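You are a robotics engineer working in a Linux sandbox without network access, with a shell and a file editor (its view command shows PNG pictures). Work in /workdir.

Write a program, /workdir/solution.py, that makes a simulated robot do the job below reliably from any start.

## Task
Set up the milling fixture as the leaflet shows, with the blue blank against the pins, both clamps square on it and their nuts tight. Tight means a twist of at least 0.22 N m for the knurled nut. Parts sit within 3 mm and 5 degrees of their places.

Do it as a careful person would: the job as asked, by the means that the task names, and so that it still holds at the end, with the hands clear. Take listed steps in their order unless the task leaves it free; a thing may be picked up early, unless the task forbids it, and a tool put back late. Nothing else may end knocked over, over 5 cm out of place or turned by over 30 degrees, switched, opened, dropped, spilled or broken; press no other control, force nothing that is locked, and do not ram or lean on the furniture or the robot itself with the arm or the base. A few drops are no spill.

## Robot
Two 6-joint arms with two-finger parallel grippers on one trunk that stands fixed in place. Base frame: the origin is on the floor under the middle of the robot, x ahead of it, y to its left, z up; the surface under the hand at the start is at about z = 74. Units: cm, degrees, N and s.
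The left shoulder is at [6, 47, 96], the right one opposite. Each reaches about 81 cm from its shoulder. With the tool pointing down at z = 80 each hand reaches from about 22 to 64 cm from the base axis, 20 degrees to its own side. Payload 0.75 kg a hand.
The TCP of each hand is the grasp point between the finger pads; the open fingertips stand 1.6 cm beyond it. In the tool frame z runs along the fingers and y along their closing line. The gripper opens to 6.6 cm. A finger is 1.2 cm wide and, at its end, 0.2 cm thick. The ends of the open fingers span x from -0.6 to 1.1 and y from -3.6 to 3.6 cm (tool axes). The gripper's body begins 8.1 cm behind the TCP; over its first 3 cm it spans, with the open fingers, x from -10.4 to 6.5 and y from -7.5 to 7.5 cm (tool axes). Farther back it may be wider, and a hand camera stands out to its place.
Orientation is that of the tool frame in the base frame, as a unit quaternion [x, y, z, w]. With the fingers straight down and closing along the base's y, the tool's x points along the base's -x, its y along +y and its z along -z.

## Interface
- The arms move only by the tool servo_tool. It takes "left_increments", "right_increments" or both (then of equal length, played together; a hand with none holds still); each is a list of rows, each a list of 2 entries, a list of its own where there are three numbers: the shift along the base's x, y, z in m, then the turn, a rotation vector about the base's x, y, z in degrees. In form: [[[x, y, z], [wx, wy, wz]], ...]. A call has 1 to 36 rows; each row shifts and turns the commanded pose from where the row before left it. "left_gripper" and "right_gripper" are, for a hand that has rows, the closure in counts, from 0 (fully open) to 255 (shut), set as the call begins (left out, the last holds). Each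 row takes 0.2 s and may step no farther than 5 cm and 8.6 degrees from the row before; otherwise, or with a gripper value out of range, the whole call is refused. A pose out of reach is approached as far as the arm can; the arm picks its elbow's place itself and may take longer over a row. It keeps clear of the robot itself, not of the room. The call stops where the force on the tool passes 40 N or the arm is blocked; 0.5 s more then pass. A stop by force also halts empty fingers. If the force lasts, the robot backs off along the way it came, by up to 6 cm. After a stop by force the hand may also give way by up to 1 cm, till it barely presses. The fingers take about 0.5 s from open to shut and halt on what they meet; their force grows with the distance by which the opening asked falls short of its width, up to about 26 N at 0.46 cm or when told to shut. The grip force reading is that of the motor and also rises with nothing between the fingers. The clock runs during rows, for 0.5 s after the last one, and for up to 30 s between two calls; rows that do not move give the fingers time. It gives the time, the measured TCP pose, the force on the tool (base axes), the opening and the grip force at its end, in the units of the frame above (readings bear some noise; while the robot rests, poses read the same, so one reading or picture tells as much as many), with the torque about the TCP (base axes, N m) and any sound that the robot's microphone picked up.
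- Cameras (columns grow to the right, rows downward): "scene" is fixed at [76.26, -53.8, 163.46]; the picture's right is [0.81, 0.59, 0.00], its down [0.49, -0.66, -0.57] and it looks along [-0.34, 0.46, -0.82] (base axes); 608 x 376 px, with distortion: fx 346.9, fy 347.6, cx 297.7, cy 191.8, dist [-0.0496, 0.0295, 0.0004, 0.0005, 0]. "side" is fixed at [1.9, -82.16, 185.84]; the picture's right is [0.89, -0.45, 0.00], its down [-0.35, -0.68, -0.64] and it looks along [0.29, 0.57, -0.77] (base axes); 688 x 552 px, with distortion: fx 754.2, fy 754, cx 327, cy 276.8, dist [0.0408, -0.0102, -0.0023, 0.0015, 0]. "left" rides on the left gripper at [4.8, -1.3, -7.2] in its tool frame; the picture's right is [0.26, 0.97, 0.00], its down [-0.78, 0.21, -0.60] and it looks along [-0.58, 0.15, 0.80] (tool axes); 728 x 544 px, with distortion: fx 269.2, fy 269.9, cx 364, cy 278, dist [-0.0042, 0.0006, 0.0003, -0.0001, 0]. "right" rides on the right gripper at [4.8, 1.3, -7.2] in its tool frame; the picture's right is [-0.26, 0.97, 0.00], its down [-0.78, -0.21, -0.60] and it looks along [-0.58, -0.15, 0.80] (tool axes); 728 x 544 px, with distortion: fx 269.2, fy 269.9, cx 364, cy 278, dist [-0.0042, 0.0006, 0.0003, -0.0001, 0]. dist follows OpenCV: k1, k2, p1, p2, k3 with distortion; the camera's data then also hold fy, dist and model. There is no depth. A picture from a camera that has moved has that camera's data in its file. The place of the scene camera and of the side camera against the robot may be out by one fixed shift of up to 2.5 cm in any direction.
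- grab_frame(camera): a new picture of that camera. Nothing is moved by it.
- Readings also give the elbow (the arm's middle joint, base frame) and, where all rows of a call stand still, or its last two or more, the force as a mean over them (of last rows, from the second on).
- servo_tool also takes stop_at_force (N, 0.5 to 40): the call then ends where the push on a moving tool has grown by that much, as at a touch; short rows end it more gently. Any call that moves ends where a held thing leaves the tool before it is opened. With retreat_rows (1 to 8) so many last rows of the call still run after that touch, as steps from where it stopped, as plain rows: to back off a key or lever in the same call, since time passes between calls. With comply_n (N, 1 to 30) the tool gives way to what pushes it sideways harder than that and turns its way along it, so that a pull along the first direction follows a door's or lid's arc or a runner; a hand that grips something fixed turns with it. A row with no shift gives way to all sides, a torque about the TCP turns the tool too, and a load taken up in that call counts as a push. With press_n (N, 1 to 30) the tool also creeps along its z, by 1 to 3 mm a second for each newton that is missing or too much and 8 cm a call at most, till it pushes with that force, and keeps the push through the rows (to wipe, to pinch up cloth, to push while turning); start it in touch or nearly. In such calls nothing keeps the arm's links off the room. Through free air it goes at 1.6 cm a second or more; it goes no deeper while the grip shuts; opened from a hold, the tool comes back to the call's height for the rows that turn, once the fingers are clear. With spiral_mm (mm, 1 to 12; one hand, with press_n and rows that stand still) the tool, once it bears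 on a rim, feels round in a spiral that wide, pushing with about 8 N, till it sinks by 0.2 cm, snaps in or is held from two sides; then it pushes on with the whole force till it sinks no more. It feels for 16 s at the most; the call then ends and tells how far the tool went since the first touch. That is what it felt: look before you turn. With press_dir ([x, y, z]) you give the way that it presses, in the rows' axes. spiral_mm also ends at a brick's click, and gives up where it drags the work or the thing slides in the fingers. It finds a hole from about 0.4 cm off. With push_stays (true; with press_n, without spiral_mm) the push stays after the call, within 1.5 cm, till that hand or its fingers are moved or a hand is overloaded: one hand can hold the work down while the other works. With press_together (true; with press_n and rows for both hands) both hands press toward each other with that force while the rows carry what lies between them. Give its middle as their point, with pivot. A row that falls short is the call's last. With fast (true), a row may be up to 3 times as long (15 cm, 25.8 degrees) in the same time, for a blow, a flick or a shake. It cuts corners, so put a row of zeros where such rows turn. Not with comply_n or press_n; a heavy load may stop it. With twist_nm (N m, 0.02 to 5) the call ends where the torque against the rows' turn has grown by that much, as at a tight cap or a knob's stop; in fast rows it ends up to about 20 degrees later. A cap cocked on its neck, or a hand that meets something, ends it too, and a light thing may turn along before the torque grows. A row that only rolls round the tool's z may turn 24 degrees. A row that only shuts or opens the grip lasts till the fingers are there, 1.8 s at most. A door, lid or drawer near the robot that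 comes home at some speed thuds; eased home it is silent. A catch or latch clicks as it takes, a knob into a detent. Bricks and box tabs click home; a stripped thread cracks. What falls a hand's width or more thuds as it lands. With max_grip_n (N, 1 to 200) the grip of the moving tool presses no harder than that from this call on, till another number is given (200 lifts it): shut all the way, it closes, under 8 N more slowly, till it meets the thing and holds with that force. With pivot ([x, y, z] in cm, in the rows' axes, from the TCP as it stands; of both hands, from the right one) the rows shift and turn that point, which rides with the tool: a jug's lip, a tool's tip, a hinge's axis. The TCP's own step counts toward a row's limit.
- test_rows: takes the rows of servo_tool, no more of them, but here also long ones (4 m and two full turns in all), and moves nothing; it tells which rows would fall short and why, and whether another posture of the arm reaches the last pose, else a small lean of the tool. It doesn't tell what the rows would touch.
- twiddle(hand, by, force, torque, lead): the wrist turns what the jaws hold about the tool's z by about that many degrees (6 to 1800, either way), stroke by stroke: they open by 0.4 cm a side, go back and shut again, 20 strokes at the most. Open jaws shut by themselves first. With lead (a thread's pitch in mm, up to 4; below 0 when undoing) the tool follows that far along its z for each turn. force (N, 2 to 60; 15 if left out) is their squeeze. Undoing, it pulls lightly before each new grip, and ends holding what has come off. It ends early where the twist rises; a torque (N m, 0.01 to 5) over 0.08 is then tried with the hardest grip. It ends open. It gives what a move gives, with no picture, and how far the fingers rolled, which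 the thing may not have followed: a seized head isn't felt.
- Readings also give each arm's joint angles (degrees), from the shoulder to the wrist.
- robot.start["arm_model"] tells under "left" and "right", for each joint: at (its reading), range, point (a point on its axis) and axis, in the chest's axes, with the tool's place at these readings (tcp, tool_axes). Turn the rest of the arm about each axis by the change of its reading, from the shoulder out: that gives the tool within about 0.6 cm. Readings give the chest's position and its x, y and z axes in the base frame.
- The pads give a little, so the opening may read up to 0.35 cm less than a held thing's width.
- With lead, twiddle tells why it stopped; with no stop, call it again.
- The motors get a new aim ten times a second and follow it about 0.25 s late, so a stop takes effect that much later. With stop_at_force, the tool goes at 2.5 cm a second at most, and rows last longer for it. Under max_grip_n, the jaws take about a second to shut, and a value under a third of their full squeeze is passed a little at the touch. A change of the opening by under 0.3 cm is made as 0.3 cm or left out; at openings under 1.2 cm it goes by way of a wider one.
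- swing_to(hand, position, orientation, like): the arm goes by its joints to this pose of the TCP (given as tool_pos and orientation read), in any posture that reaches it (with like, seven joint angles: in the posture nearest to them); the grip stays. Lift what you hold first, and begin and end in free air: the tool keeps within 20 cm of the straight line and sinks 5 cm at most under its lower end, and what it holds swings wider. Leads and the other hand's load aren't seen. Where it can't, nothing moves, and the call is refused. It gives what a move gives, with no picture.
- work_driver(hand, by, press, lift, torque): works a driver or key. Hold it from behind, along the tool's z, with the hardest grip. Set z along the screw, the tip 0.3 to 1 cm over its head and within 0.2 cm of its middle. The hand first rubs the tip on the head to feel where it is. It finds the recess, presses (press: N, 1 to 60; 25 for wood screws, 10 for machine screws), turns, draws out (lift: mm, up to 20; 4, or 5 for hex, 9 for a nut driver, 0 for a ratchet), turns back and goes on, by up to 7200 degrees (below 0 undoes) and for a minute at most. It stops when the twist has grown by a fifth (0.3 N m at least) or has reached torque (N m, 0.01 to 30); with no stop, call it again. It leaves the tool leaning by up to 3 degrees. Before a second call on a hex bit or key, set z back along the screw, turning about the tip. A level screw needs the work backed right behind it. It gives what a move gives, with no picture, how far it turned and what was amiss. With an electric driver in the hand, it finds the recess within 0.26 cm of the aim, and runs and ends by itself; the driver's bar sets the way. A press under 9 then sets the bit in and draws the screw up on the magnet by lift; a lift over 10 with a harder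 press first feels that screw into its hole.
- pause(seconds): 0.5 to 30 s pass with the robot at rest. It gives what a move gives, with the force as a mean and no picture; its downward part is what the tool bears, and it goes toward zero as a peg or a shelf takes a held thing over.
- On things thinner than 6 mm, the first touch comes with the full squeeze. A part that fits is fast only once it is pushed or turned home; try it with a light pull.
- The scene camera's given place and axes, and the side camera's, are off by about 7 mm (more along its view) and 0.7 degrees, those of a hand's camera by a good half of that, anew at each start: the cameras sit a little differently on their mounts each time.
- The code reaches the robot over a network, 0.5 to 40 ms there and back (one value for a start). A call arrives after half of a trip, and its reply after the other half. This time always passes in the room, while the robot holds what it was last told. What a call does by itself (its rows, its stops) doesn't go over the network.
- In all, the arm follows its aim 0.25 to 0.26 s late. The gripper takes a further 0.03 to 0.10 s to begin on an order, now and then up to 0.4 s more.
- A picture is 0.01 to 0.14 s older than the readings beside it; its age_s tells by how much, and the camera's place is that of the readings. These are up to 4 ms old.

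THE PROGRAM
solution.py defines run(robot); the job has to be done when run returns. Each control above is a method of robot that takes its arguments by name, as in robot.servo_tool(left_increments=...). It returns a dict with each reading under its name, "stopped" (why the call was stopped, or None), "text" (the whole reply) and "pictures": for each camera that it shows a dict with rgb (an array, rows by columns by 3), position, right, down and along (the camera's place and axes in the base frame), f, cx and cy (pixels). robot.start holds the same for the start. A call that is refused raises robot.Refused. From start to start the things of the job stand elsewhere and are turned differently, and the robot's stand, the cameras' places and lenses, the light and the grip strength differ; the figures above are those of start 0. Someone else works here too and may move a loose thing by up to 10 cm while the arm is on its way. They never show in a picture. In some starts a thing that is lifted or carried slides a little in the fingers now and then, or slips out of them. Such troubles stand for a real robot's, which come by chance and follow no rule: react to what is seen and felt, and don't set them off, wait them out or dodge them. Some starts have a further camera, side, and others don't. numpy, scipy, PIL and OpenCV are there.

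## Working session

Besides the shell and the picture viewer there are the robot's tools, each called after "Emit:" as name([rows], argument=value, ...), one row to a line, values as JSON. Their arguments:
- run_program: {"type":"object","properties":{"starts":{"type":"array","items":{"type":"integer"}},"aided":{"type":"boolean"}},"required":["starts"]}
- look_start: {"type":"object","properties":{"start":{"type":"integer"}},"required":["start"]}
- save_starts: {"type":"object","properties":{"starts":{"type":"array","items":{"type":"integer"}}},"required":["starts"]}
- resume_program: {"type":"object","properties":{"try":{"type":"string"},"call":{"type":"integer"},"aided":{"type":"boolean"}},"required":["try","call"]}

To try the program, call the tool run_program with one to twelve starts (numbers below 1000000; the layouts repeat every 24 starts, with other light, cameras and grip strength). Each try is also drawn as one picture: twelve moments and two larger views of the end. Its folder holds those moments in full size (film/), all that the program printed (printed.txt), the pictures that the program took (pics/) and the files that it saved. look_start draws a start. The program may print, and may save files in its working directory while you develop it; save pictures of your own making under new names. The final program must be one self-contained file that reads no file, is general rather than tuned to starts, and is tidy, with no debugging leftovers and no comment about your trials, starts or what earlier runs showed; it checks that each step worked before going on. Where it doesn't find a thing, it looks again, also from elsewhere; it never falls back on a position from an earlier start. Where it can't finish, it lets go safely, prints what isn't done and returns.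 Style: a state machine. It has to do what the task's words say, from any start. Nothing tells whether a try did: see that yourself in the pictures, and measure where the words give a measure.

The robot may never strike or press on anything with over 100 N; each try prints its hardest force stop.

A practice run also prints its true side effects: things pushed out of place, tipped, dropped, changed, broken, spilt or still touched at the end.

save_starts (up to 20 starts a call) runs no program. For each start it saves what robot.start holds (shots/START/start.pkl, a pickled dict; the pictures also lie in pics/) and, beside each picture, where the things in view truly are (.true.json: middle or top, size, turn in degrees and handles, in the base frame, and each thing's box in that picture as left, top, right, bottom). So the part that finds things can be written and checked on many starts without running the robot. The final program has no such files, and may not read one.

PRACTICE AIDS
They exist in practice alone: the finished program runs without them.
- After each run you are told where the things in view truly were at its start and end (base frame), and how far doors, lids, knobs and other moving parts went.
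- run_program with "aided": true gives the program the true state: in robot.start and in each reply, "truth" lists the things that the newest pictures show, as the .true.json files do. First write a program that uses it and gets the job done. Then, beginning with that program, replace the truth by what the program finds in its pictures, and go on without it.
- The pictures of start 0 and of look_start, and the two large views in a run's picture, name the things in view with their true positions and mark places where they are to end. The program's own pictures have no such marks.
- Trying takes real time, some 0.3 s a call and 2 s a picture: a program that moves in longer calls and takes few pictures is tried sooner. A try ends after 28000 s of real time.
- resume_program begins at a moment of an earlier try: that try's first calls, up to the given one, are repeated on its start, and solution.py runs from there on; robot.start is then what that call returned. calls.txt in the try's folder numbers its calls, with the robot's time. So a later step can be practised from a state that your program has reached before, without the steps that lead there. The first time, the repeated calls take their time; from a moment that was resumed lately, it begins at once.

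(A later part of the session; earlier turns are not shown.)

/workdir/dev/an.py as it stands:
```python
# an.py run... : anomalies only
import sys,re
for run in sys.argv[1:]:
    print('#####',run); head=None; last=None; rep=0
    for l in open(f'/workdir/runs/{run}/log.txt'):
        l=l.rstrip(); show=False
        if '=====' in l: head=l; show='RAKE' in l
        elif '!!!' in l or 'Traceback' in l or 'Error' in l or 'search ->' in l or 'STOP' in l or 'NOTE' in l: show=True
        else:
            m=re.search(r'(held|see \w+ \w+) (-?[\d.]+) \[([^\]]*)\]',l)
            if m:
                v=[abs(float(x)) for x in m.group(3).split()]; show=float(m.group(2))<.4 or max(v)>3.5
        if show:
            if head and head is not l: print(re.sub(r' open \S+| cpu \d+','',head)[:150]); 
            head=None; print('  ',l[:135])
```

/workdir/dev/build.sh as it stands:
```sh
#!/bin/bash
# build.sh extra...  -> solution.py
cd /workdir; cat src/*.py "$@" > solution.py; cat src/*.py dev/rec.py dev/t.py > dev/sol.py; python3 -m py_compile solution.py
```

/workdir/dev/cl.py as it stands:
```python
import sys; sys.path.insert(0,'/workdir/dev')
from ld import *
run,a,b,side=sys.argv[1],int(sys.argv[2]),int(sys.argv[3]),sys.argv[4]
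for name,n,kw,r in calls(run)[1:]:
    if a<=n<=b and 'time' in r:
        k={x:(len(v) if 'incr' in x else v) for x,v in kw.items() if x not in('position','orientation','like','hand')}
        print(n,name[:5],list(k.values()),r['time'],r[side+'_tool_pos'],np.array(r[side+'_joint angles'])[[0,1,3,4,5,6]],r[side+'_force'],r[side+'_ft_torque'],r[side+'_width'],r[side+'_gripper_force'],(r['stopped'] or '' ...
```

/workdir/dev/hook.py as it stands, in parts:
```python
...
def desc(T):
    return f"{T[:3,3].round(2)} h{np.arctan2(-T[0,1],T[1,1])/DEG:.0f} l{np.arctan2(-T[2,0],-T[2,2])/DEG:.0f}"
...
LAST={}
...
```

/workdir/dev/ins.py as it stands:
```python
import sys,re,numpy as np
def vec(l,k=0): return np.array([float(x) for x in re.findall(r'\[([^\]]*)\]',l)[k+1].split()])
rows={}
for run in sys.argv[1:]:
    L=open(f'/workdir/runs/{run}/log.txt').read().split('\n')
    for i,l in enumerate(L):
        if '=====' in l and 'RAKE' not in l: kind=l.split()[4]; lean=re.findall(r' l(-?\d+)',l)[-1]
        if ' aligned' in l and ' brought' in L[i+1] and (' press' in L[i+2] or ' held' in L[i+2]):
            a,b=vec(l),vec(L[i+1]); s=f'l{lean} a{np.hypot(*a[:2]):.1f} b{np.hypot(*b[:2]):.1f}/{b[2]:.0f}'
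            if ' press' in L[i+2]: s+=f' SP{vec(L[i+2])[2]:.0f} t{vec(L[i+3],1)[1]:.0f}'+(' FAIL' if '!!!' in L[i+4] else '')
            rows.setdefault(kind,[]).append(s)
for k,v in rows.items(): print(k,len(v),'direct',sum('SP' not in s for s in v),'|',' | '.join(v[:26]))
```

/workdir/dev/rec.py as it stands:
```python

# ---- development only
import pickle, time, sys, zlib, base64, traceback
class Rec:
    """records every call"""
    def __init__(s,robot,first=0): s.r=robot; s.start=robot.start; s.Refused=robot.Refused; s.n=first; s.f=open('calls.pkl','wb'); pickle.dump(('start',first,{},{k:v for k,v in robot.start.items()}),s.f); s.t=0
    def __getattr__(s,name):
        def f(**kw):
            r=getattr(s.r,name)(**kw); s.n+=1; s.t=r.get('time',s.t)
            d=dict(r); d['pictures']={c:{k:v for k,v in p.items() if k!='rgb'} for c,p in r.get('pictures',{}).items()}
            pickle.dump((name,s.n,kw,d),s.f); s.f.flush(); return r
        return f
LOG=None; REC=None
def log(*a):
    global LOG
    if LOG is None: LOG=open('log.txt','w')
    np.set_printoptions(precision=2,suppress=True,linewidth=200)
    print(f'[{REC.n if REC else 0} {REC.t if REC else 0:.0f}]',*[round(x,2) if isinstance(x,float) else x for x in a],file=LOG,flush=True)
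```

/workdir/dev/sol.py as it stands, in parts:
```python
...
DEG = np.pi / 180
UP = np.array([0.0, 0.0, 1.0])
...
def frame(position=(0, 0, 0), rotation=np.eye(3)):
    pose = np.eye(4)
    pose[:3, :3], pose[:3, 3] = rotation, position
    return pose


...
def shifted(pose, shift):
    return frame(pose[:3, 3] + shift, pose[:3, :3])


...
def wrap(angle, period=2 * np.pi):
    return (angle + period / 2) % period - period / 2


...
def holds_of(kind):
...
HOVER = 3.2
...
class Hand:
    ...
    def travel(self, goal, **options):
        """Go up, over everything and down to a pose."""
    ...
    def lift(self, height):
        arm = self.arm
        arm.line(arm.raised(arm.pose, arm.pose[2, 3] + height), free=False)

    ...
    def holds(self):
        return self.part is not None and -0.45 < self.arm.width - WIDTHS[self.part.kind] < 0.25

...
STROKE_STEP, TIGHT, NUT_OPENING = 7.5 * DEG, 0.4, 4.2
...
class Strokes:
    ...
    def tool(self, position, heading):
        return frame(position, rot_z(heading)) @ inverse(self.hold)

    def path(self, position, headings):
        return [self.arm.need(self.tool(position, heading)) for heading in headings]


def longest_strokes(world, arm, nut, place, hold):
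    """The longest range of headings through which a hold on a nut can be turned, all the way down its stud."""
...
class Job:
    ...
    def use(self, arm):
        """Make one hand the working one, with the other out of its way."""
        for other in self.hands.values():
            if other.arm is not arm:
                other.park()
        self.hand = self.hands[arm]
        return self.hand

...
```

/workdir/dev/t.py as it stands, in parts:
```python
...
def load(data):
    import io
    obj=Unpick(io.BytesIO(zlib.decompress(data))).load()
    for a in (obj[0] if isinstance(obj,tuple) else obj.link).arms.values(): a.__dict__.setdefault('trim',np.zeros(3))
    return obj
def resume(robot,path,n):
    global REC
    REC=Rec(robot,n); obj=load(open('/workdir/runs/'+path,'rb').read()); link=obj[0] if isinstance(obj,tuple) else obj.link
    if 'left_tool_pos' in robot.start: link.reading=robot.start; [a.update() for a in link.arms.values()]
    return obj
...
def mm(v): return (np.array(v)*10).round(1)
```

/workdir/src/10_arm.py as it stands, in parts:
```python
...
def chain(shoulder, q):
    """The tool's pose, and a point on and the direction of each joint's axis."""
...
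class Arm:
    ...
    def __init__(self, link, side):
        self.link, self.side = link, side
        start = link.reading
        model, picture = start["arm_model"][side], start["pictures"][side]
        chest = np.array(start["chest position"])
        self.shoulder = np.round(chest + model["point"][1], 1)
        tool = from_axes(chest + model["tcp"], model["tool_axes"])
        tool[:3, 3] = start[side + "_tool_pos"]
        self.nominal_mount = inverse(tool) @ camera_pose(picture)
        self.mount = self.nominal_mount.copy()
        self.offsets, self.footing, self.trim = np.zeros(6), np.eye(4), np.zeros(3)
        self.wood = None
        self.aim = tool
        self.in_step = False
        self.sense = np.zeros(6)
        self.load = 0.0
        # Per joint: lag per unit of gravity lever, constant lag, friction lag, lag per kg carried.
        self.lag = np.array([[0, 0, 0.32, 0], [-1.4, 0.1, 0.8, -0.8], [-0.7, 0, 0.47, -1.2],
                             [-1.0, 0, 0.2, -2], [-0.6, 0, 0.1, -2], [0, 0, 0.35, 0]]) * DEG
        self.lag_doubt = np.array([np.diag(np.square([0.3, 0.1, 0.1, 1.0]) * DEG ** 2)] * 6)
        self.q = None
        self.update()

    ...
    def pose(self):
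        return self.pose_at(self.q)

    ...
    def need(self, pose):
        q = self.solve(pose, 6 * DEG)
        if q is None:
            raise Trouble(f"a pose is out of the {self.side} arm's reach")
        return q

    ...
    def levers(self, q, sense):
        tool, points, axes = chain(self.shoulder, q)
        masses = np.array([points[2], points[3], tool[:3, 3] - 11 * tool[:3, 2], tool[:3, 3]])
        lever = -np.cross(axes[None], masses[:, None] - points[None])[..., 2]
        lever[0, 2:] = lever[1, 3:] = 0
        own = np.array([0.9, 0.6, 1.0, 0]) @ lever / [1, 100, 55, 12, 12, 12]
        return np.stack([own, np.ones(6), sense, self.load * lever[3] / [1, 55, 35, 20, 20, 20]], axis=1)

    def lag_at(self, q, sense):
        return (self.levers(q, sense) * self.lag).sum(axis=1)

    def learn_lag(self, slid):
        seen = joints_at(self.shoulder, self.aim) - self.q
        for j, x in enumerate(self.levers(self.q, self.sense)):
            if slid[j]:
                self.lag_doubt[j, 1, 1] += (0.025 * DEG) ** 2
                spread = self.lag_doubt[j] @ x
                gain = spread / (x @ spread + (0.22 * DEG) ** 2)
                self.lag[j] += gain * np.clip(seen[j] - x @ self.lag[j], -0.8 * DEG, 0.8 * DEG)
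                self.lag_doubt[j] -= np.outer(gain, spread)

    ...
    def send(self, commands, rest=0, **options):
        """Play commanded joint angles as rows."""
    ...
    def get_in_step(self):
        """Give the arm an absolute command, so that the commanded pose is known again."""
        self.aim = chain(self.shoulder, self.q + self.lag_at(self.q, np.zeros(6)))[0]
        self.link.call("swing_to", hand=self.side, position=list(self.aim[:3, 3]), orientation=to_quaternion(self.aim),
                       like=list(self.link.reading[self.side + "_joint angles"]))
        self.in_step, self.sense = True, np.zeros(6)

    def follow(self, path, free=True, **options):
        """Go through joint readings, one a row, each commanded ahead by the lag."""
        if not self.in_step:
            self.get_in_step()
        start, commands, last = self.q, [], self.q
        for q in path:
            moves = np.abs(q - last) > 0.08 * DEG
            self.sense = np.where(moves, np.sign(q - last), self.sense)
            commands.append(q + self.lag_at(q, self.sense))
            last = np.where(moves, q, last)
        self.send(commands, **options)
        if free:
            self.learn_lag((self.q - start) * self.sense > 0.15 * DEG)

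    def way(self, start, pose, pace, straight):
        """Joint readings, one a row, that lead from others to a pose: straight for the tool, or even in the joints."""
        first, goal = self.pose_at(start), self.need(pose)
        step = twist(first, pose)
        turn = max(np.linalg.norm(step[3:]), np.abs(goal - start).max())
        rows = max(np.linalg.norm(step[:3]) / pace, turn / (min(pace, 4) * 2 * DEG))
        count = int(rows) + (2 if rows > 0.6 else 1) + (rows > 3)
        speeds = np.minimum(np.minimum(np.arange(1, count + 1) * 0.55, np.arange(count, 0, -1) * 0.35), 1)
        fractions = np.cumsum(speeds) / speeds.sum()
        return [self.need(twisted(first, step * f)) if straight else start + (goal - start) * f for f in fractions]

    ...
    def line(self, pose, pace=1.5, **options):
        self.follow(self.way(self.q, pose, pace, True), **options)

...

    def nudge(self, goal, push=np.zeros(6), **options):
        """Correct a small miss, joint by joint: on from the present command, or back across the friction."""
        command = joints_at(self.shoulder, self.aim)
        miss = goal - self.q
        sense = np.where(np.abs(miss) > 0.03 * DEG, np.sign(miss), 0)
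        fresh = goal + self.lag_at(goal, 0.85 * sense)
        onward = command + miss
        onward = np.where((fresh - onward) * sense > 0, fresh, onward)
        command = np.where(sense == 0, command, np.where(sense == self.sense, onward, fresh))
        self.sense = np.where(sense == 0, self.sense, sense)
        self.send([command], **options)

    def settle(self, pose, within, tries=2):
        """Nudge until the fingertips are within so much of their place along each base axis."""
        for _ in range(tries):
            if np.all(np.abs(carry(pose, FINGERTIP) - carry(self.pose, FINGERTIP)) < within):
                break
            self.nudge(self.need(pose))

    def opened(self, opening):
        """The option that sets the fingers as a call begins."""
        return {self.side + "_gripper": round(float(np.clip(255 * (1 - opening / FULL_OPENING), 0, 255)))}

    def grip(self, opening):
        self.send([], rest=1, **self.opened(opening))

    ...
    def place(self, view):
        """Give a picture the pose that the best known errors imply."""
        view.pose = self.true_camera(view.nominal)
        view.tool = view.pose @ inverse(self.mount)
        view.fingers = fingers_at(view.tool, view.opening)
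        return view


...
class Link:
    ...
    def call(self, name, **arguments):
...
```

```bash
cd /workdir
python3 - <<'EOF'
def sub(f,a,b,n=1):
    s=open(f).read(); assert a in s,(f,a); open(f,'w').write(s.replace(a,b) if n==0 else s.replace(a,b,n))
def cut(f,a,b,new=''):
    s=open(f).read(); i=s.index(a); j=s.index(b,i); open(f,'w').write(s[:i]+new+s[j:])
f='src/10_arm.py'
cut(f,"        # Per joint: lag","        self.q = None",'''        # Per joint, the lag by its own weight, by friction, by friction under weight, and per kg carried.
        self.lag = np.array([[0, 0.3, 0, 0], [-1.28, 0.18, 0.58, -0.9], [-0.6, 0.3, 0.15, -1.0],
                             [-0.9, 0.15, 0, -2], [-0.6, 0.1, 0, -2], [0, 0.3, 0, 0]]) * DEG
        self.lag_doubt = np.array([np.diag(np.square([0.12, 0.07, 0.07, 0.5]) * DEG ** 2)] * 6)
''')
sub(f,"return np.stack([own, np.ones(6), sense, self.load * lever[3] / [1, 55, 35, 20, 20, 20]], axis=1)",
"""carried = self.load * lever[3] / [1, 55, 35, 20, 20, 20]
        return np.stack([own, sense, sense * np.abs(own + 0.7 * carried), carried], axis=1)""")
sub(f,"                self.lag_doubt[j, 1, 1] += (0.025 * DEG) ** 2\n","")
sub(f,"(0.22 * DEG) ** 2","(0.25 * DEG) ** 2")
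cut(f,"        start, commands, last = self.q","    def way(",'''        start, commands, last, sense = self.q, [], self.q, np.zeros(6)
        for q in path:
            moves = np.abs(q - last) > 0.06 * DEG
            sense, last = np.where(moves, np.sign(q - last), sense), np.where(moves, q, last)
            commands.append(q + self.lag_at(q, sense))
        self.send(commands, **options)
        if free:
            self.learn_lag(sense, (self.q - start) * sense > 0.5 * DEG)

''')
sub(f,"def learn_lag(self, slid):","def learn_lag(self, sense, slid):")
sub(f,"self.levers(self.q, self.sense)","self.levers(self.q, sense)")
sub(f,"        self.sense = np.zeros(6)\n","")
sub(f,"self.in_step, self.sense = True, np.zeros(6)","self.in_step = True")
cut(f,"    def nudge(","    def settle(")
sub(f,"Nudge until the fingertips are within so much of their place along each base axis.","Aim anew until the fingertips are within so much of their place along each base axis.")
sub(f,"self.nudge(self.need(pose))","self.follow([self.need(pose)], free=False)")
f='dev/t.py'
sub(f,"a.__dict__.setdefault('trim',np.zeros(3))","""
        a.__dict__.setdefault('trim',np.zeros(3))
        if a.__dict__.pop('sense',None) is not None: a.lag=np.array([[0, 0.3, 0, 0], [-1.28, 0.18, 0.58, -0.9], [-0.6, 0.3, 0.15, -1.0],[-0.9, 0.15, 0, -2], [-0.6, 0.1, 0, -2], [0, 0.3, 0, 0]])*DEG""")
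EOF
cat > dev/x6.py <<'EOF'
def run(robot):
    job=resume(robot,'015_start5/state_0419.pkz',472); W=job.world; nut=job.part; place=job.plan.place; link=job.link
    L,R=job.arms; pos=place.pose[:3,3].copy(); nut.pose=frame(pos); holds=holds_of('nut')
    for a in job.arms: a.in_step=False
    def head(a): return np.arctan2(-a.pose[0,1],a.pose[1,1])
    def rep(t,S):
        a=S.arm; r=link.reading; p=(a.pose@S.hold)[:3,3]; M=np.array(r[a.side+'_ft_torque'])+np.cross((a.pose[:3,3]-pos)/100,a.force)
        log(t,f'h{head(a)/DEG:.1f} lag{wrap(np.arctan2(-a.aim[0,1],a.aim[1,1])-np.arctan2(-chain(a.shoulder,a.q)[0][0,1],chain(a.shoulder,a.q)[0][1,1]))/DEG:.1f}',mm((p-pos)@a.pose[:3,:3]),'Tz',r[a.side+'_ft_torque'][2],f'{M[2]:.2f}',a.force,a.width,(r['stopped'] or '')[:70],[l for l in r['text'].split('\n') if 'icro' in l or 'sound' in l] or '')
    def go(S,h1,**o):
        h0=S.h; n=max(1,int(np.ceil(abs(h1-h0)/(7.5*DEG))))
        try: S.arm.follow(S.path(pos,np.linspace(h0,h1,n+1)[1:]),free=False,**o); S.h=h1; return False
        except Stopped as e: S.h=h0+wrap(head(S.arm)-(h0+h1)/2)+(h1-h0)/2; return True
    def tz(S): return link.reading[S.arm.side+'_ft_torque'][2]
    def regrip(S,h):
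        S.arm.grip(NUT_OPENING); go(S,h); S.arm.settle(S.tool(pos,h),.1); S.arm.grip(0)
    def undo(S,total):
        regrip(S,S.headings[-3])
        for k in range(6): go(S,S.h+2*DEG); rep(' undo',S)
        if go(S,S.h+total*DEG,twist_nm=.2): rep(' undo stop',S)
        rep(' undone',S)
    def to(S):
        h=job.use(S.arm); h.travel(shifted(S.tool(pos,S.headings[0]),HOVER*UP),**S.arm.opened(NUT_OPENING)); S.arm.line(S.tool(pos,S.headings[0]),1); S.h=S.headings[0]
    def away(S): S.arm.grip(NUT_OPENING); job.hands[S.arm].lift(HOVER)
    try:
        V=longest_strokes(W,L,nut,place,holds[0].pose); V.h=V.headings[0]; L.get_in_step(); L.grip(0)
        for k in range(22):
            go(V,V.h-12*DEG); rep('in',V)
            if tz(V)>.2: break
        for k in range(6): go(V,V.h-3*DEG); rep('more',V)
        undo(V,60)
        regrip(V,V.headings[0]); go(V,V.h-120*DEG,twist_nm=.15); rep('stop.15',V)
        for t in (.2,.25,.3): regrip(V,V.headings[5]); go(V,V.h-20*DEG,twist_nm=t); rep(f'stop{t}',V)
        undo(V,120); away(V)
        for arm,k in ((R,7),(L,6)):
            S=longest_strokes(W,arm,nut,place,holds[k].pose); log('LEANED',arm.side,np.ptp(S.headings)/DEG,desc(S.tool(pos,S.headings[0]))); to(S)
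            for i in range(8):
                regrip(S,S.headings[0]); st=go(S,S.headings[-1],twist_nm=.15); rep('stroke',S)
                if st: break
            regrip(S,S.headings[len(S.headings)//3])
            for i in range(6): go(S,S.h-3*DEG); rep(' more',S)
            away(S); to(V); undo(V,120); away(V)
        to(V); r=link.call('twiddle',hand='left',by=300,lead=1.25,torque=.3); log(r['text'].split('chest axes')[1],[l for l in r['text'].split('\n') if 'roll' in l]); L.in_step=False; V.h=head(L); L.get_in_step(); away(V); to(V); undo(V,20); away(V)
    except Exception: log(traceback.format_exc())
EOF
sed '/^def run(robot):/,$d' dev/hook.py > /tmp/h.py; bash dev/build.sh dev/rec.py dev/t.py /tmp/h.py dev/x6.py; sed -n '/def load/,/return obj/p' dev/t.py
```

```text
def load(data):
    import io
    obj=Unpick(io.BytesIO(zlib.decompress(data))).load()
    for a in (obj[0] if isinstance(obj,tuple) else obj.link).arms.values(): 
        a.__dict__.setdefault('trim',np.zeros(3))
        if a.__dict__.pop('sense',None) is not None: a.lag=np.array([[0, 0.3, 0, 0], [-1.28, 0.18, 0.58, -0.9], [-0.6, 0.3, 0.15, -1.0],[-0.9, 0.15, 0, -2], [-0.6, 0.1, 0, -2], [0, 0.3, 0, 0]])*DEG
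    return obj
```

Emit:
resume_program(try="015_start5", call=472)

```text
start 5: the program ran to its end; ended at 1165 s after 199 calls; force stops 1, the hardest at 40 N; side effects: none; picture: runs/016_start5/film.png
truly, at the start (base frame, cm): rest button middle [63.5, 18.3, 75.3], turned -66.0 degrees; rest button middle [59.9, 18.8, 75.3], turned 62.0 degrees; rest button middle [55.3, 33.1, 75.3], turned -153.0 degrees; locating pin middle [56.0, 29.3, 75.8], turned -157.0 degrees; locating pin middle [44.0, 37.0, 76.6], turned -90.0 degrees; locating pin middle [30.1, 23.0, 75.8], turned -179.0 degrees; heel post middle [54.2, 23.1, 75.9], turned 124.0 degrees; heel post middle [32.6, 36.5, 75.9], turned -76.0 degrees; blued blank middle [61.1, -14.7, 74.6], turned 119.0 degrees; strap clamp middle [44.7, -7.5, 74.6], turned 79.0 degrees; thick washer middle [34.7, -15.5, 75.9], turned -104.0 degrees; strap clamp middle [44.1, -16.8, 74.6], turned -109.0 degrees; thick washer middle [33.2, -21.4, 75.9], turned -104.0 degrees; knurled nut middle [47.7, -31.8, 74.8], turned -80.0 degrees; knurled nut middle [45.5, -23.2, 74.8], turned -119.0 degrees; washer board middle [33.9, -18.4, 75.0], turned -104.0 degrees
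truly, at the end (base frame, cm): rest button middle [42.0, 10.0, 76.3], turned -39.0 degrees; rest button middle [44.0, 14.0, 76.3], turned 75.0 degrees; rest button middle [44.0, 6.0, 76.3], turned -122.0 degrees; locating pin middle [39.9, 16.0, 77.0], turned 105.0 degrees; locating pin middle [39.9, 4.0, 76.9], turned -105.0 degrees; locating pin middle [42.0, 18.1, 76.8], turned -166.0 degrees; heel post middle [50.0, 14.0, 76.9], turned 77.0 degrees; heel post middle [50.0, 6.0, 76.9], turned -1.0 degrees; blued blank middle [42.5, 9.9, 78.2], turned 90.0 degrees; strap clamp middle [47.1, 14.0, 79.4], turned -92.0 degrees; thick washer middle [46.1, 14.0, 80.2], turned -46.0 degrees; strap clamp middle [47.1, 6.0, 79.4], turned -91.0 degrees; thick washer middle [46.0, 6.1, 80.2], turned -136.0 degrees; knurled nut middle [47.7, -31.8, 74.8], turned -80.0 degrees; knurled nut middle [46.0, 14.0, 81.2], turned -10.0 degrees; pin stand middle [44.0, 37.0, 75.1], turned -90.0 degrees
```

```bash
cd /workdir; cut -c1-170 runs/016_start5/log.txt | sed 's/stopped in //; s/ hand)/)/'
```

```text
[475 842] in h99.0 lag-0.1 [2.4 0.1 0.2] Tz 0.08 0.08 [ 2.9 -4.7 -1.4] 2.88  
[476 843] in h87.0 lag-0.1 [ 2.2  0.2 -0.1] Tz 0.11 0.11 [ 3.3 -4.4 -4.6] 2.88  
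[477 844] in h75.0 lag-0.0 [ 2.4  0.3 -0.1] Tz 0.14 0.14 [-2.  -0.6 -3.7] 2.88  
[478 845] in h62.9 lag-0.0 [2.4 0.2 0.4] Tz 0.12 0.13 [-4.3  1.7  1. ] 2.88  
[479 846] in h51.2 lag-0.3 [2.5 0.  0.4] Tz 0.18 0.19 [-4.6  1.8  0.9] 2.88  
[480 847] in h39.0 lag-0.1 [2.4 0.  0.4] Tz 0.17 0.18 [-3.7  1.5  0.5] 2.88  
[481 848] in h27.4 lag-0.5 [ 2.4 -0.1  0.4] Tz 0.3 0.31 [-8.   2.9  0.5] 2.88  
[482 848] more h24.6 lag-0.8 [ 2.3 -0.1  0.2] Tz 0.31 0.31 [-2.6  0.2 -0.5] 2.88  
[483 849] more h21.6 lag-0.8 [ 2.2 -0.1  0.3] Tz 0.33 0.33 [-3.5  1.8 -2.4] 2.88  
[484 850] more h18.6 lag-0.7 [ 1.9 -0.3  0.5] Tz 0.27 0.28 [-4.8  1.9  0.6] 2.88  
[485 851] more h15.5 lag-0.6 [ 1.3 -0.1  0.3] Tz 0.23 0.23 [-3.2  0.8 -5.3] 2.88  
[486 851] more h12.3 lag-0.7 [ 0.9 -0.2  0.1] Tz 0.18 0.19 [-3.5  2.1 -3.6] 2.88  
[487 852] more h9.3 lag-0.7 [ 0.5 -0.2  0.2] Tz 0.14 0.16 [-5.9  4.7  0.1] 2.84  
[492 861]  undo h-172.5 lag1.1 [-0.7  0.2 -0.5] Tz -0.3 -0.31 [-3.6  1.2 -0.5] 2.84  
[493 862]  undo h-170.8 lag1.4 [-0.6  0.3 -0.4] Tz -0.28 -0.29 [-2.6  1.9  2.8] 2.84  
[494 862]  undo h-168.6 lag1.1 [-0.7  0.3 -0.4] Tz -0.24 -0.27 [-6.4  4.6  1.8] 2.84  
[495 863]  undo h-166.1 lag0.6 [-0.5  0.2 -0.6] Tz -0.13 -0.10 [ 5.  -4.7 -1.5] 2.84  
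[496 864]  undo h-164.3 lag0.5 [-0.7  0.4 -0.5] Tz -0.18 -0.17 [ 2.9 -1.8  2. ] 2.84  
[497 864]  undo h-162.5 lag1.0 [-0.8  0.  -0.3] Tz -0.2 -0.23 [-6.3  4.5  1.7] 2.84  
[498 867]  undone h-102.1 lag0.7 [-0.6 -0.3 -0.7] Tz -0.08 -0.11 [-6.6  5.3  1. ] 2.84  
[502 880] stop.15 h45.8 lag0.0 [ 0.6 -0.1 -0.6] Tz -0.23 -0.24 [ 2.2 -0.6  2.5] 2.84 row 10 (left): the torque grew by the amount asked; th 
[507 885] stop0.2 h67.2 lag0.0 [-0.6 -0.  -0.2] Tz -0.28 -0.29 [ 1.1 -0.9  3.1] 2.84 row 3 (left): the torque grew by the amount asked; the 
[513 890] stop0.25 h56.7 lag0.0 [ 0.8 -0.2 -0.1] Tz -0.27 -0.28 [ 2.3 -0.4  2.8] 2.84 row 3 (left): the torque grew by the amount asked; the 
[518 896] stop0.3 h55.0 lag0.0 [-1.8 -0.   0.6] Tz -0.14 -0.15 [ 2.2 -0.7  0.4] 2.8 row 3 (left): the torque grew by the amount asked; the 
[523 906]  undo h-172.6 lag0.9 [0.1 0.1 0.1] Tz -0.34 -0.35 [-3.   3.4  0.6] 2.88  
[524 906]  undo h-170.7 lag0.9 [0.  0.2 0.1] Tz -0.38 -0.40 [-5.5  4.2  0. ] 2.88  
[525 907]  undo h-168.7 lag1.0 [0.  0.1 0.1] Tz -0.33 -0.35 [-3.8  4.2  1.3] 2.88  
[526 908]  undo h-166.7 lag1.0 [-0.   0.1 -0. ] Tz -0.32 -0.33 [-3.9  3.   0.9] 2.88  
[527 908]  undo h-164.7 lag1.0 [-0.1  0.2  0. ] Tz -0.32 -0.34 [-3.6  3.2  0.1] 2.88  
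[528 909]  undo h-162.6 lag0.9 [-0.2  0.1  0. ] Tz -0.29 -0.31 [-3.9  4.2  0.3] 2.88  
[529 913]  undone h-42.3 lag0.8 [ 0.2 -0.4 -0.4] Tz -0.12 -0.13 [-5.1  3.6  1. ] 2.88  
[531 915] LEANED right 15.0 [45.5  14.3  82.57] h65 l45
[539 929] stroke h49.9 lag-0.0 [-3.9  0.1 -1.9] Tz 0.09 0.09 [-1.4 -3.5  1.5] 2.84  
[545 934] stroke h50.1 lag-0.2 [-1.4  0.1 -0.1] Tz 0.06 0.06 [-2.4 -4.  -0.6] 2.88  
[551 939] stroke h49.9 lag-0.1 [ 1.2 -0.1  0.9] Tz 0.03 0.04 [-1.4 -3.8  0.1] 2.84  
[557 944] stroke h49.8 lag0.1 [ 0.6 -0.1  0.3] Tz 0.1 0.11 [-2.5 -7.3  0.3] 2.88  
[562 949] stroke h49.8 lag0.1 [ 0.1 -0.2  0.5] Tz 0.09 0.10 [-1.  -4.5  0.5] 2.84  
[568 955] stroke h50.0 lag-0.1 [1.4 0.1 0.5] Tz 0.15 0.16 [-3.1 -7.2  0.6] 2.88  
[574 960] stroke h49.8 lag0.0 [-2.4  0.  -0.9] Tz 0.09 0.10 [-0.8 -4.5  1. ] 2.84  
[580 965] stroke h50.1 lag-0.3 [-1.9 -0.1 -1.1] Tz 0.2 0.21 [-2.4 -6.9  0.7] 2.84  
[586 970]  more h54.8 lag-0.5 [-1.4 -0.  -0.8] Tz 0.13 0.13 [-4.6 -8.2  2.2] 2.88  
[587 971]  more h51.5 lag-0.2 [-1.2 -0.2 -1.2] Tz 0.2 0.20 [-2.  -2.7  0.3] 2.84  
[588 972]  more h48.5 lag-0.2 [-1.2 -0.1 -1. ] Tz 0.2 0.21 [-3.8 -7.   1.4] 2.84  
[589 972]  more h45.9 lag-0.5 [-1.1 -0.1 -1.2] Tz 0.27 0.29 [-4.2 -9.9  2.2] 2.84  
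[590 973]  more h42.7 lag-0.3 [-1.3 -0.1 -1. ] Tz 0.29 0.31 [-4.7 -9.9  1.4] 2.84  
[591 974]  more h39.7 lag-0.3 [-1.4  0.  -1.1] Tz 0.28 0.30 [-2.4 -6.7  0.4] 2.84  
[603 1001]  undo h-172.4 lag0.3 [ 1.   0.4 -0.5] Tz -0.21 -0.20 [ 5.6 -2.9  3.4] 2.84  
[604 1002]  undo h-170.4 lag1.0 [ 0.6  0.3 -0.5] Tz -0.27 -0.27 [0.1 0.  0.9] 2.84  
[605 1003]  undo h-168.3 lag0.9 [ 0.5  0.3 -0.5] Tz -0.23 -0.24 [-2.7  2.6 -0.3] 2.84  
[606 1004]  undo h-166.3 lag0.6 [ 0.5  0.3 -0.5] Tz -0.23 -0.22 [ 2.8 -2.5  0.4] 2.84  
[607 1004]  undo h-164.5 lag0.7 [ 0.5  0.4 -0.5] Tz -0.2 -0.19 [ 3.3 -1.5  0.1] 2.84  
[608 1005]  undo h-162.5 lag0.7 [ 0.4  0.2 -0.3] Tz -0.18 -0.18 [-0.5 -0.2  1.6] 2.84  
[609 1009]  undone h-42.3 lag0.8 [ 0.5 -0.3 -1. ] Tz -0.12 -0.12 [-4.2  2.9  3.2] 2.84  
[611 1011] LEANED left 97.5 [45.66 14.36 82.61] h81 l40
[617 1024] stroke h-16.4 lag-0.5 [-0.1  0.   0.4] Tz 0.19 0.21 [ 3.6 -5.5  0.1] 2.84  
[621 1032] stroke h36.3 lag-0.1 [-1.3  0.2  0.9] Tz -0.32 -0.33 [-2.   4.  -1.8] 2.84 row 7 (left): the torque grew by the amount asked; the 
[627 1037]  more h48.4 lag-1.1 [ 0.  -0.   0.2] Tz 0.32 0.36 [ 4.9 -7.6 -3.3] 2.92  
[628 1038]  more h45.2 lag-1.0 [-0.6  0.   0.7] Tz 0.3 0.33 [ 5.  -6.  -1.9] 2.88  
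[629 1039]  more h42.4 lag-1.2 [-0.8 -0.2  1.1] Tz 0.24 0.26 [ 5.6 -5.8 -2. ] 2.88  
[630 1040]  more h39.2 lag-1.0 [-1.2 -0.1  1.3] Tz 0.21 0.23 [ 6.  -6.1 -2.8] 2.88  
[631 1040]  more h36.3 lag-1.1 [-1.8 -0.   1.8] Tz 0.28 0.30 [ 7.2 -7.3 -3.2] 2.84  
[632 1041]  more h33.3 lag-1.1 [-1.4 -0.   1.5] Tz 0.36 0.38 [ 4.9 -5.4 -3.6] 2.84  
[641 1060]  undo h-172.8 lag0.6 [0.4 0.2 0.3] Tz -0.3 -0.31 [-2.3  2.5 -0.9] 2.84  
[642 1061]  undo h-170.5 lag0.3 [0.5 0.3 0.5] Tz -0.21 -0.22 [-3.2  3.4  0. ] 2.84  
[643 1062]  undo h-169.0 lag1.3 [0.5 0.2 0.4] Tz -0.27 -0.27 [-0.4  0.1 -0.4] 2.84  
[644 1063]  undo h-166.8 lag1.0 [0.5 0.3 0.3] Tz -0.29 -0.29 [ 0.2  0.5 -0.3] 2.84  
[645 1063]  undo h-164.5 lag0.6 [ 0.4 -0.   0.4] Tz -0.23 -0.23 [-1.1  0.2 -1.1] 2.84  
[646 1064]  undo h-162.4 lag0.6 [ 0.4 -0.   0.4] Tz -0.25 -0.26 [-1.5  1.2  0.6] 2.84  
[647 1068]  undone h-42.3 lag0.8 [ 0.6 -0.2  0.3] Tz -0.09 -0.09 [-3.4  3.3  2.3] 2.84  
[652 1132] : [[1.0, 0.0, 0.0], [0.0, 1.0, 0.0], [0.0, 0.0, 1.0]]
stops so far: 1, the hardest at 40 N
fingers rolled: 249.0
strokes: 2
stopped: the grip shut on nothing ['fingers rolled: 249.0']
[663 1157]  undo h-172.4 lag0.7 [-0.8  0.   0.7] Tz -0.3 -0.32 [-4.6  3.5  0.1] 2.88  
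[664 1158]  undo h-170.7 lag1.2 [-0.8 -0.   0.7] Tz -0.26 -0.28 [-2.7  3.   2.2] 2.88  
[665 1159]  undo h-168.5 lag0.7 [-0.7 -0.   0.6] Tz -0.24 -0.24 [-0.5  0.6 -0.5] 2.88  
[666 1159]  undo h-166.4 lag0.6 [-0.7  0.2  0.6] Tz -0.18 -0.18 [-1.   0.2  0.1] 2.88  
[667 1160]  undo h-164.3 lag0.8 [-0.7  0.1  0.6] Tz -0.11 -0.12 [-2.2  1.1 -0.5] 2.88  
[668 1161]  undo h-162.3 lag0.8 [-0.3  0.2  0.5] Tz -0.12 -0.12 [ 0.6 -0.1 -0.7] 2.84  
[669 1162]  undone h-142.7 lag1.0 [-1.2  0.2  0.6] Tz -0.27 -0.29 [-3.7  2.6  0.7] 2.84  
```

```bash
cd /workdir && python3 - <<'EOF'
s=open('dev/x6.py').read()
i=s.index("    try:\n        V=longest")
s=s[:i]+'''    def ang():
        r=REC.grab_frame(camera='left'); t=[t for t in r['truth'] if 'nut' in t['name'] and t['centre'][2]>79] if isinstance(r['truth'],list) else r['truth']
        if not LAST: LAST['x']=1; log(t)
        try: return t[0]['yaw'],t[0]['centre'][2]
        except Exception: return None
    def rp(t,S):
        a=S.arm; r=link.reading; p=(a.pose@S.hold)[:3,3]; x=(t,f'h{head(a)/DEG:.1f} x{mm((p-pos)@a.pose[:3,:3])[0]}',r[a.side+'_ft_torque'][2],a.width,r[a.side+'_gripper_force'],'STOP' if r['stopped'] else ''); log(*x,ang())
    try:
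        V=longest_strokes(W,L,nut,place,holds[0].pose); V.h=V.headings[0]; L.get_in_step(); L.settle(V.tool(pos,V.h),.1); L.grip(0); rp('start',V)
        for k in range(22):
            go(V,V.h-8*DEG); rp('in',V)
            if tz(V)>.22: break
        for k in range(12): go(V,V.h-3*DEG); rp('more',V)
        for k in range(3): regrip(V,V.headings[8]); go(V,V.h-24*DEG); rp('24',V)
        regrip(V,V.headings[8]); go(V,V.h-30*DEG,twist_nm=.2); rp('stop.2',V)
        regrip(V,V.headings[30]); rp('regrip',V)
        for k in range(16): go(V,V.h+4*DEG); rp('undo',V)
        L.grip(NUT_OPENING); go(V,V.headings[8],max_grip_n=24); L.grip(0); L.send([],rest=3); rp('weak',V)
        go(V,V.h-90*DEG,twist_nm=.12); rp('stop.12',V)
        for k in range(4): regrip(V,V.headings[8]); L.send([],rest=3); go(V,V.h-24*DEG); rp('24 weak',V)
        for k in range(2): regrip(V,V.headings[8]); L.send([],rest=3); go(V,V.h-24*DEG,press_n=10,press_dir=[0,0,-1]); L.in_step=False; rp('24 weak pressed',V)
        go(V,V.h+1*DEG,max_grip_n=200); regrip(V,V.headings[30]); go(V,V.h+60*DEG); rp('undone',V); away(V)
        S=longest_strokes(W,L,nut,place,holds[6].pose); to(S)
        for k in range(6): regrip(S,S.headings[4]); go(S,S.h-24*DEG); rp('24 leaned',S)
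        away(S)
    except Exception: log(traceback.format_exc())
'''
open('dev/x7.py','w').write(s)
EOF
bash dev/build.sh dev/rec.py dev/t.py /tmp/h.py dev/x7.py
```

```text
(no output)
```

Emit:
resume_program(try="015_start5", call=472, aided=true)

```text
start 5: the program ran to its end; ended at 997 s after 198 calls; force stops 0; side effects: none; picture: runs/017_start5/film.png
truly, at the start (base frame, cm): rest button middle [63.5, 18.3, 75.3], turned -66.0 degrees; rest button middle [59.9, 18.8, 75.3], turned 62.0 degrees; rest button middle [55.3, 33.1, 75.3], turned -153.0 degrees; locating pin middle [56.0, 29.3, 75.8], turned -157.0 degrees; locating pin middle [44.0, 37.0, 76.6], turned -90.0 degrees; locating pin middle [30.1, 23.0, 75.8], turned -179.0 degrees; heel post middle [54.2, 23.1, 75.9], turned 124.0 degrees; heel post middle [32.6, 36.5, 75.9], turned -76.0 degrees; blued blank middle [61.1, -14.7, 74.6], turned 119.0 degrees; strap clamp middle [44.7, -7.5, 74.6], turned 79.0 degrees; thick washer middle [34.7, -15.5, 75.9], turned -104.0 degrees; strap clamp middle [44.1, -16.8, 74.6], turned -109.0 degrees; thick washer middle [33.2, -21.4, 75.9], turned -104.0 degrees; knurled nut middle [47.7, -31.8, 74.8], turned -80.0 degrees; knurled nut middle [45.5, -23.2, 74.8], turned -119.0 degrees; washer board middle [33.9, -18.4, 75.0], turned -104.0 degrees
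truly, at the end (base frame, cm): locating pin middle [40.0, 16.0, 76.8], turned 116.0 degrees; locating pin middle [40.0, 4.0, 76.8], turned -119.0 degrees; locating pin middle [42.0, 18.0, 76.8], turned -175.0 degrees; heel post middle [50.0, 14.0, 76.9], turned 78.0 degrees; heel post middle [50.0, 6.0, 76.9], turned -1.0 degrees; blued blank middle [42.6, 9.8, 78.2], turned 90.0 degrees; strap clamp middle [47.1, 14.0, 79.4], turned -90.0 degrees; thick washer middle [46.0, 13.9, 80.2], turned -44.0 degrees; strap clamp middle [47.2, 5.9, 79.4], turned -90.0 degrees; thick washer middle [46.1, 6.0, 80.2], turned -134.0 degrees; knurled nut middle [47.7, -31.8, 74.8], turned -80.0 degrees; knurled nut middle [46.0, 14.0, 81.2], turned -40.0 degrees; pin stand middle [44.0, 37.0, 75.1], turned -90.0 degrees; milling fixture leaflet middle [78.9, 18.8, 87.3], turned -98.0 degrees; washer board middle [33.9, -18.4, 75.0], turned -104.0 degrees
```

```bash
cd /workdir; cut -c1-400 runs/017_start5/log.txt | cut -d']' -f2- | paste - - | cut -c1-420
```

```text
 [{'name': 'knurled nut', 'centre': [46.0, 14.0, 81.3], 'size': [3.0, 3.0, 1.7], 'yaw': 79.0, 'tilt': 0, 'foot_top_z': [80.4, 82.1]}]	 start h111.1 x-0.0 0.04 2.88 32.5  (79.0, 81.3)
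 in h102.9 x0.1 0.09 2.88 32.0  (71.0, 81.2)	 in h95.0 x0.1 0.12 2.88 33.0  (63.0, 81.2)
 in h87.0 x0.2 0.06 2.88 32.3  (55.0, 81.2)	 in h79.2 x0.1 0.09 2.88 33.1  (47.0, 81.2)
 in h71.2 x0.2 0.12 2.88 33.2  (39.0, 81.2)	 in h63.0 x0.2 0.1 2.88 33.3  (31.0, 81.2)
 in h55.7 x0.2 0.18 2.88 32.8  (23.0, 81.2)	 in h47.2 x0.1 0.16 2.88 33.0  (15.0, 81.2)
 in h39.7 x0.2 0.25 2.88 33.3  (7.0, 81.2)	 more h36.7 x0.1 0.23 2.88 33.3  (5.0, 81.2)
 more h33.5 x0.1 0.28 2.88 33.1  (1.0, 81.2)	 more h30.5 x0.2 0.28 2.88 33.1  (-1.0, 81.2)
 more h27.5 x0.2 0.27 2.88 33.3  (-4.0, 81.2)	 more h24.9 x0.3 0.3 2.88 33.1  (-7.0, 81.2)
 more h21.5 x0.5 0.33 2.88 33.1  (-10.0, 81.2)	 more h18.7 x0.4 0.36 2.88 32.8  (-13.0, 81.2)
 more h15.6 x0.2 0.36 2.92 32.7  (-14.0, 81.2)	 more h12.7 x-0.4 0.31 2.88 32.8  (-14.0, 81.2)
 more h9.6 x-0.2 0.23 2.88 32.4  (-14.0, 81.2)	 more h6.1 x0.7 0.11 2.88 31.3  (-14.0, 81.2)
 more h3.4 x1.0 0.16 2.84 31.1  (-14.0, 81.2)	 24 h27.5 x-0.9 0.17 2.84 33.0  (-21.0, 81.2)
 24 h28.1 x-1.3 0.31 2.92 32.4  (-33.0, 81.2)	 24 h28.0 x0.6 0.37 2.92 32.6  (-34.0, 81.2)
 stop.2 h40.6 x-0.6 -0.25 2.84 32.9 STOP (-34.0, 81.2)	 regrip h-114.2 x0.2 0.11 2.88 33.2  (-34.0, 81.2)
 undo h-110.6 x-0.4 -0.19 2.84 33.2  (-34.0, 81.2)	 undo h-106.7 x0.0 -0.38 2.84 33.2  (-33.0, 81.2)
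 undo h-102.9 x-0.2 -0.52 2.84 33.3  (-31.0, 81.2)	 undo h-99.4 x-0.4 -0.54 2.84 33.5  (-28.0, 81.2)
 undo h-94.9 x-0.3 -0.38 2.84 33.1  (-24.0, 81.2)	 undo h-91.1 x-0.2 -0.41 2.84 33.3  (-20.0, 81.2)
 undo h-86.5 x-0.1 -0.31 2.84 33.3  (-16.0, 81.2)	 undo h-82.8 x-0.2 -0.35 2.84 32.5  (-12.0, 81.2)
 undo h-78.5 x-0.4 -0.27 2.84 32.9  (-8.0, 81.2)	 undo h-74.6 x-0.4 -0.3 2.84 33.1  (-4.0, 81.2)
 undo h-70.6 x-0.3 -0.24 2.84 32.8  (0.0, 81.2)	 undo h-66.4 x-0.3 -0.19 2.84 32.8  (5.0, 81.2)
 undo h-62.5 x-0.3 -0.17 2.84 33.2  (8.0, 81.2)	 undo h-58.6 x-0.4 -0.17 2.84 32.9  (12.0, 81.2)
 undo h-54.3 x-0.3 -0.18 2.84 33.3  (17.0, 81.2)	 undo h-50.3 x-0.2 -0.16 2.84 32.4  (21.0, 81.2)
 weak h51.1 x-0.3 -0.07 2.92 21.2  (21.0, 81.2)	 stop.12 h44.6 x-0.3 -0.19 2.92 21.4 STOP (15.0, 81.2)
 24 weak h27.9 x-0.6 0.2 2.92 20.3  (-5.0, 81.2)	 24 weak h28.0 x0.7 0.43 2.88 19.3  (-16.0, 81.2)
 24 weak h27.5 x-1.6 0.28 2.84 18.9  (-17.0, 81.2)	 24 weak h27.5 x-0.0 0.31 2.88 17.1  (-17.0, 81.2)
 24 weak pressed h27.1 x0.0 0.18 2.88 17.8  (-18.0, 81.2)	 24 weak pressed h27.1 x0.2 0.18 2.88 18.2  (-18.0, 81.2)
 undone h-54.5 x-0.1 -0.1 2.88 33.3  (42.0, 81.2)	 24 leaned h27.3 x-0.5 0.23 2.88 32.7  (18.0, 81.2)
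 24 leaned h27.2 x0.2 0.28 2.88 33.3  (-5.0, 81.2)	 24 leaned h27.7 x-1.4 0.44 2.84 32.5  (-18.0, 81.2)
 24 leaned h27.1 x0.4 0.16 2.88 33.1  (-25.0, 81.2)	 24 leaned h27.7 x-0.6 0.38 2.88 32.3  (-40.0, 81.2)
 24 leaned h27.9 x-3.6 0.47 2.88 31.9  (-40.0, 81.2)	
```

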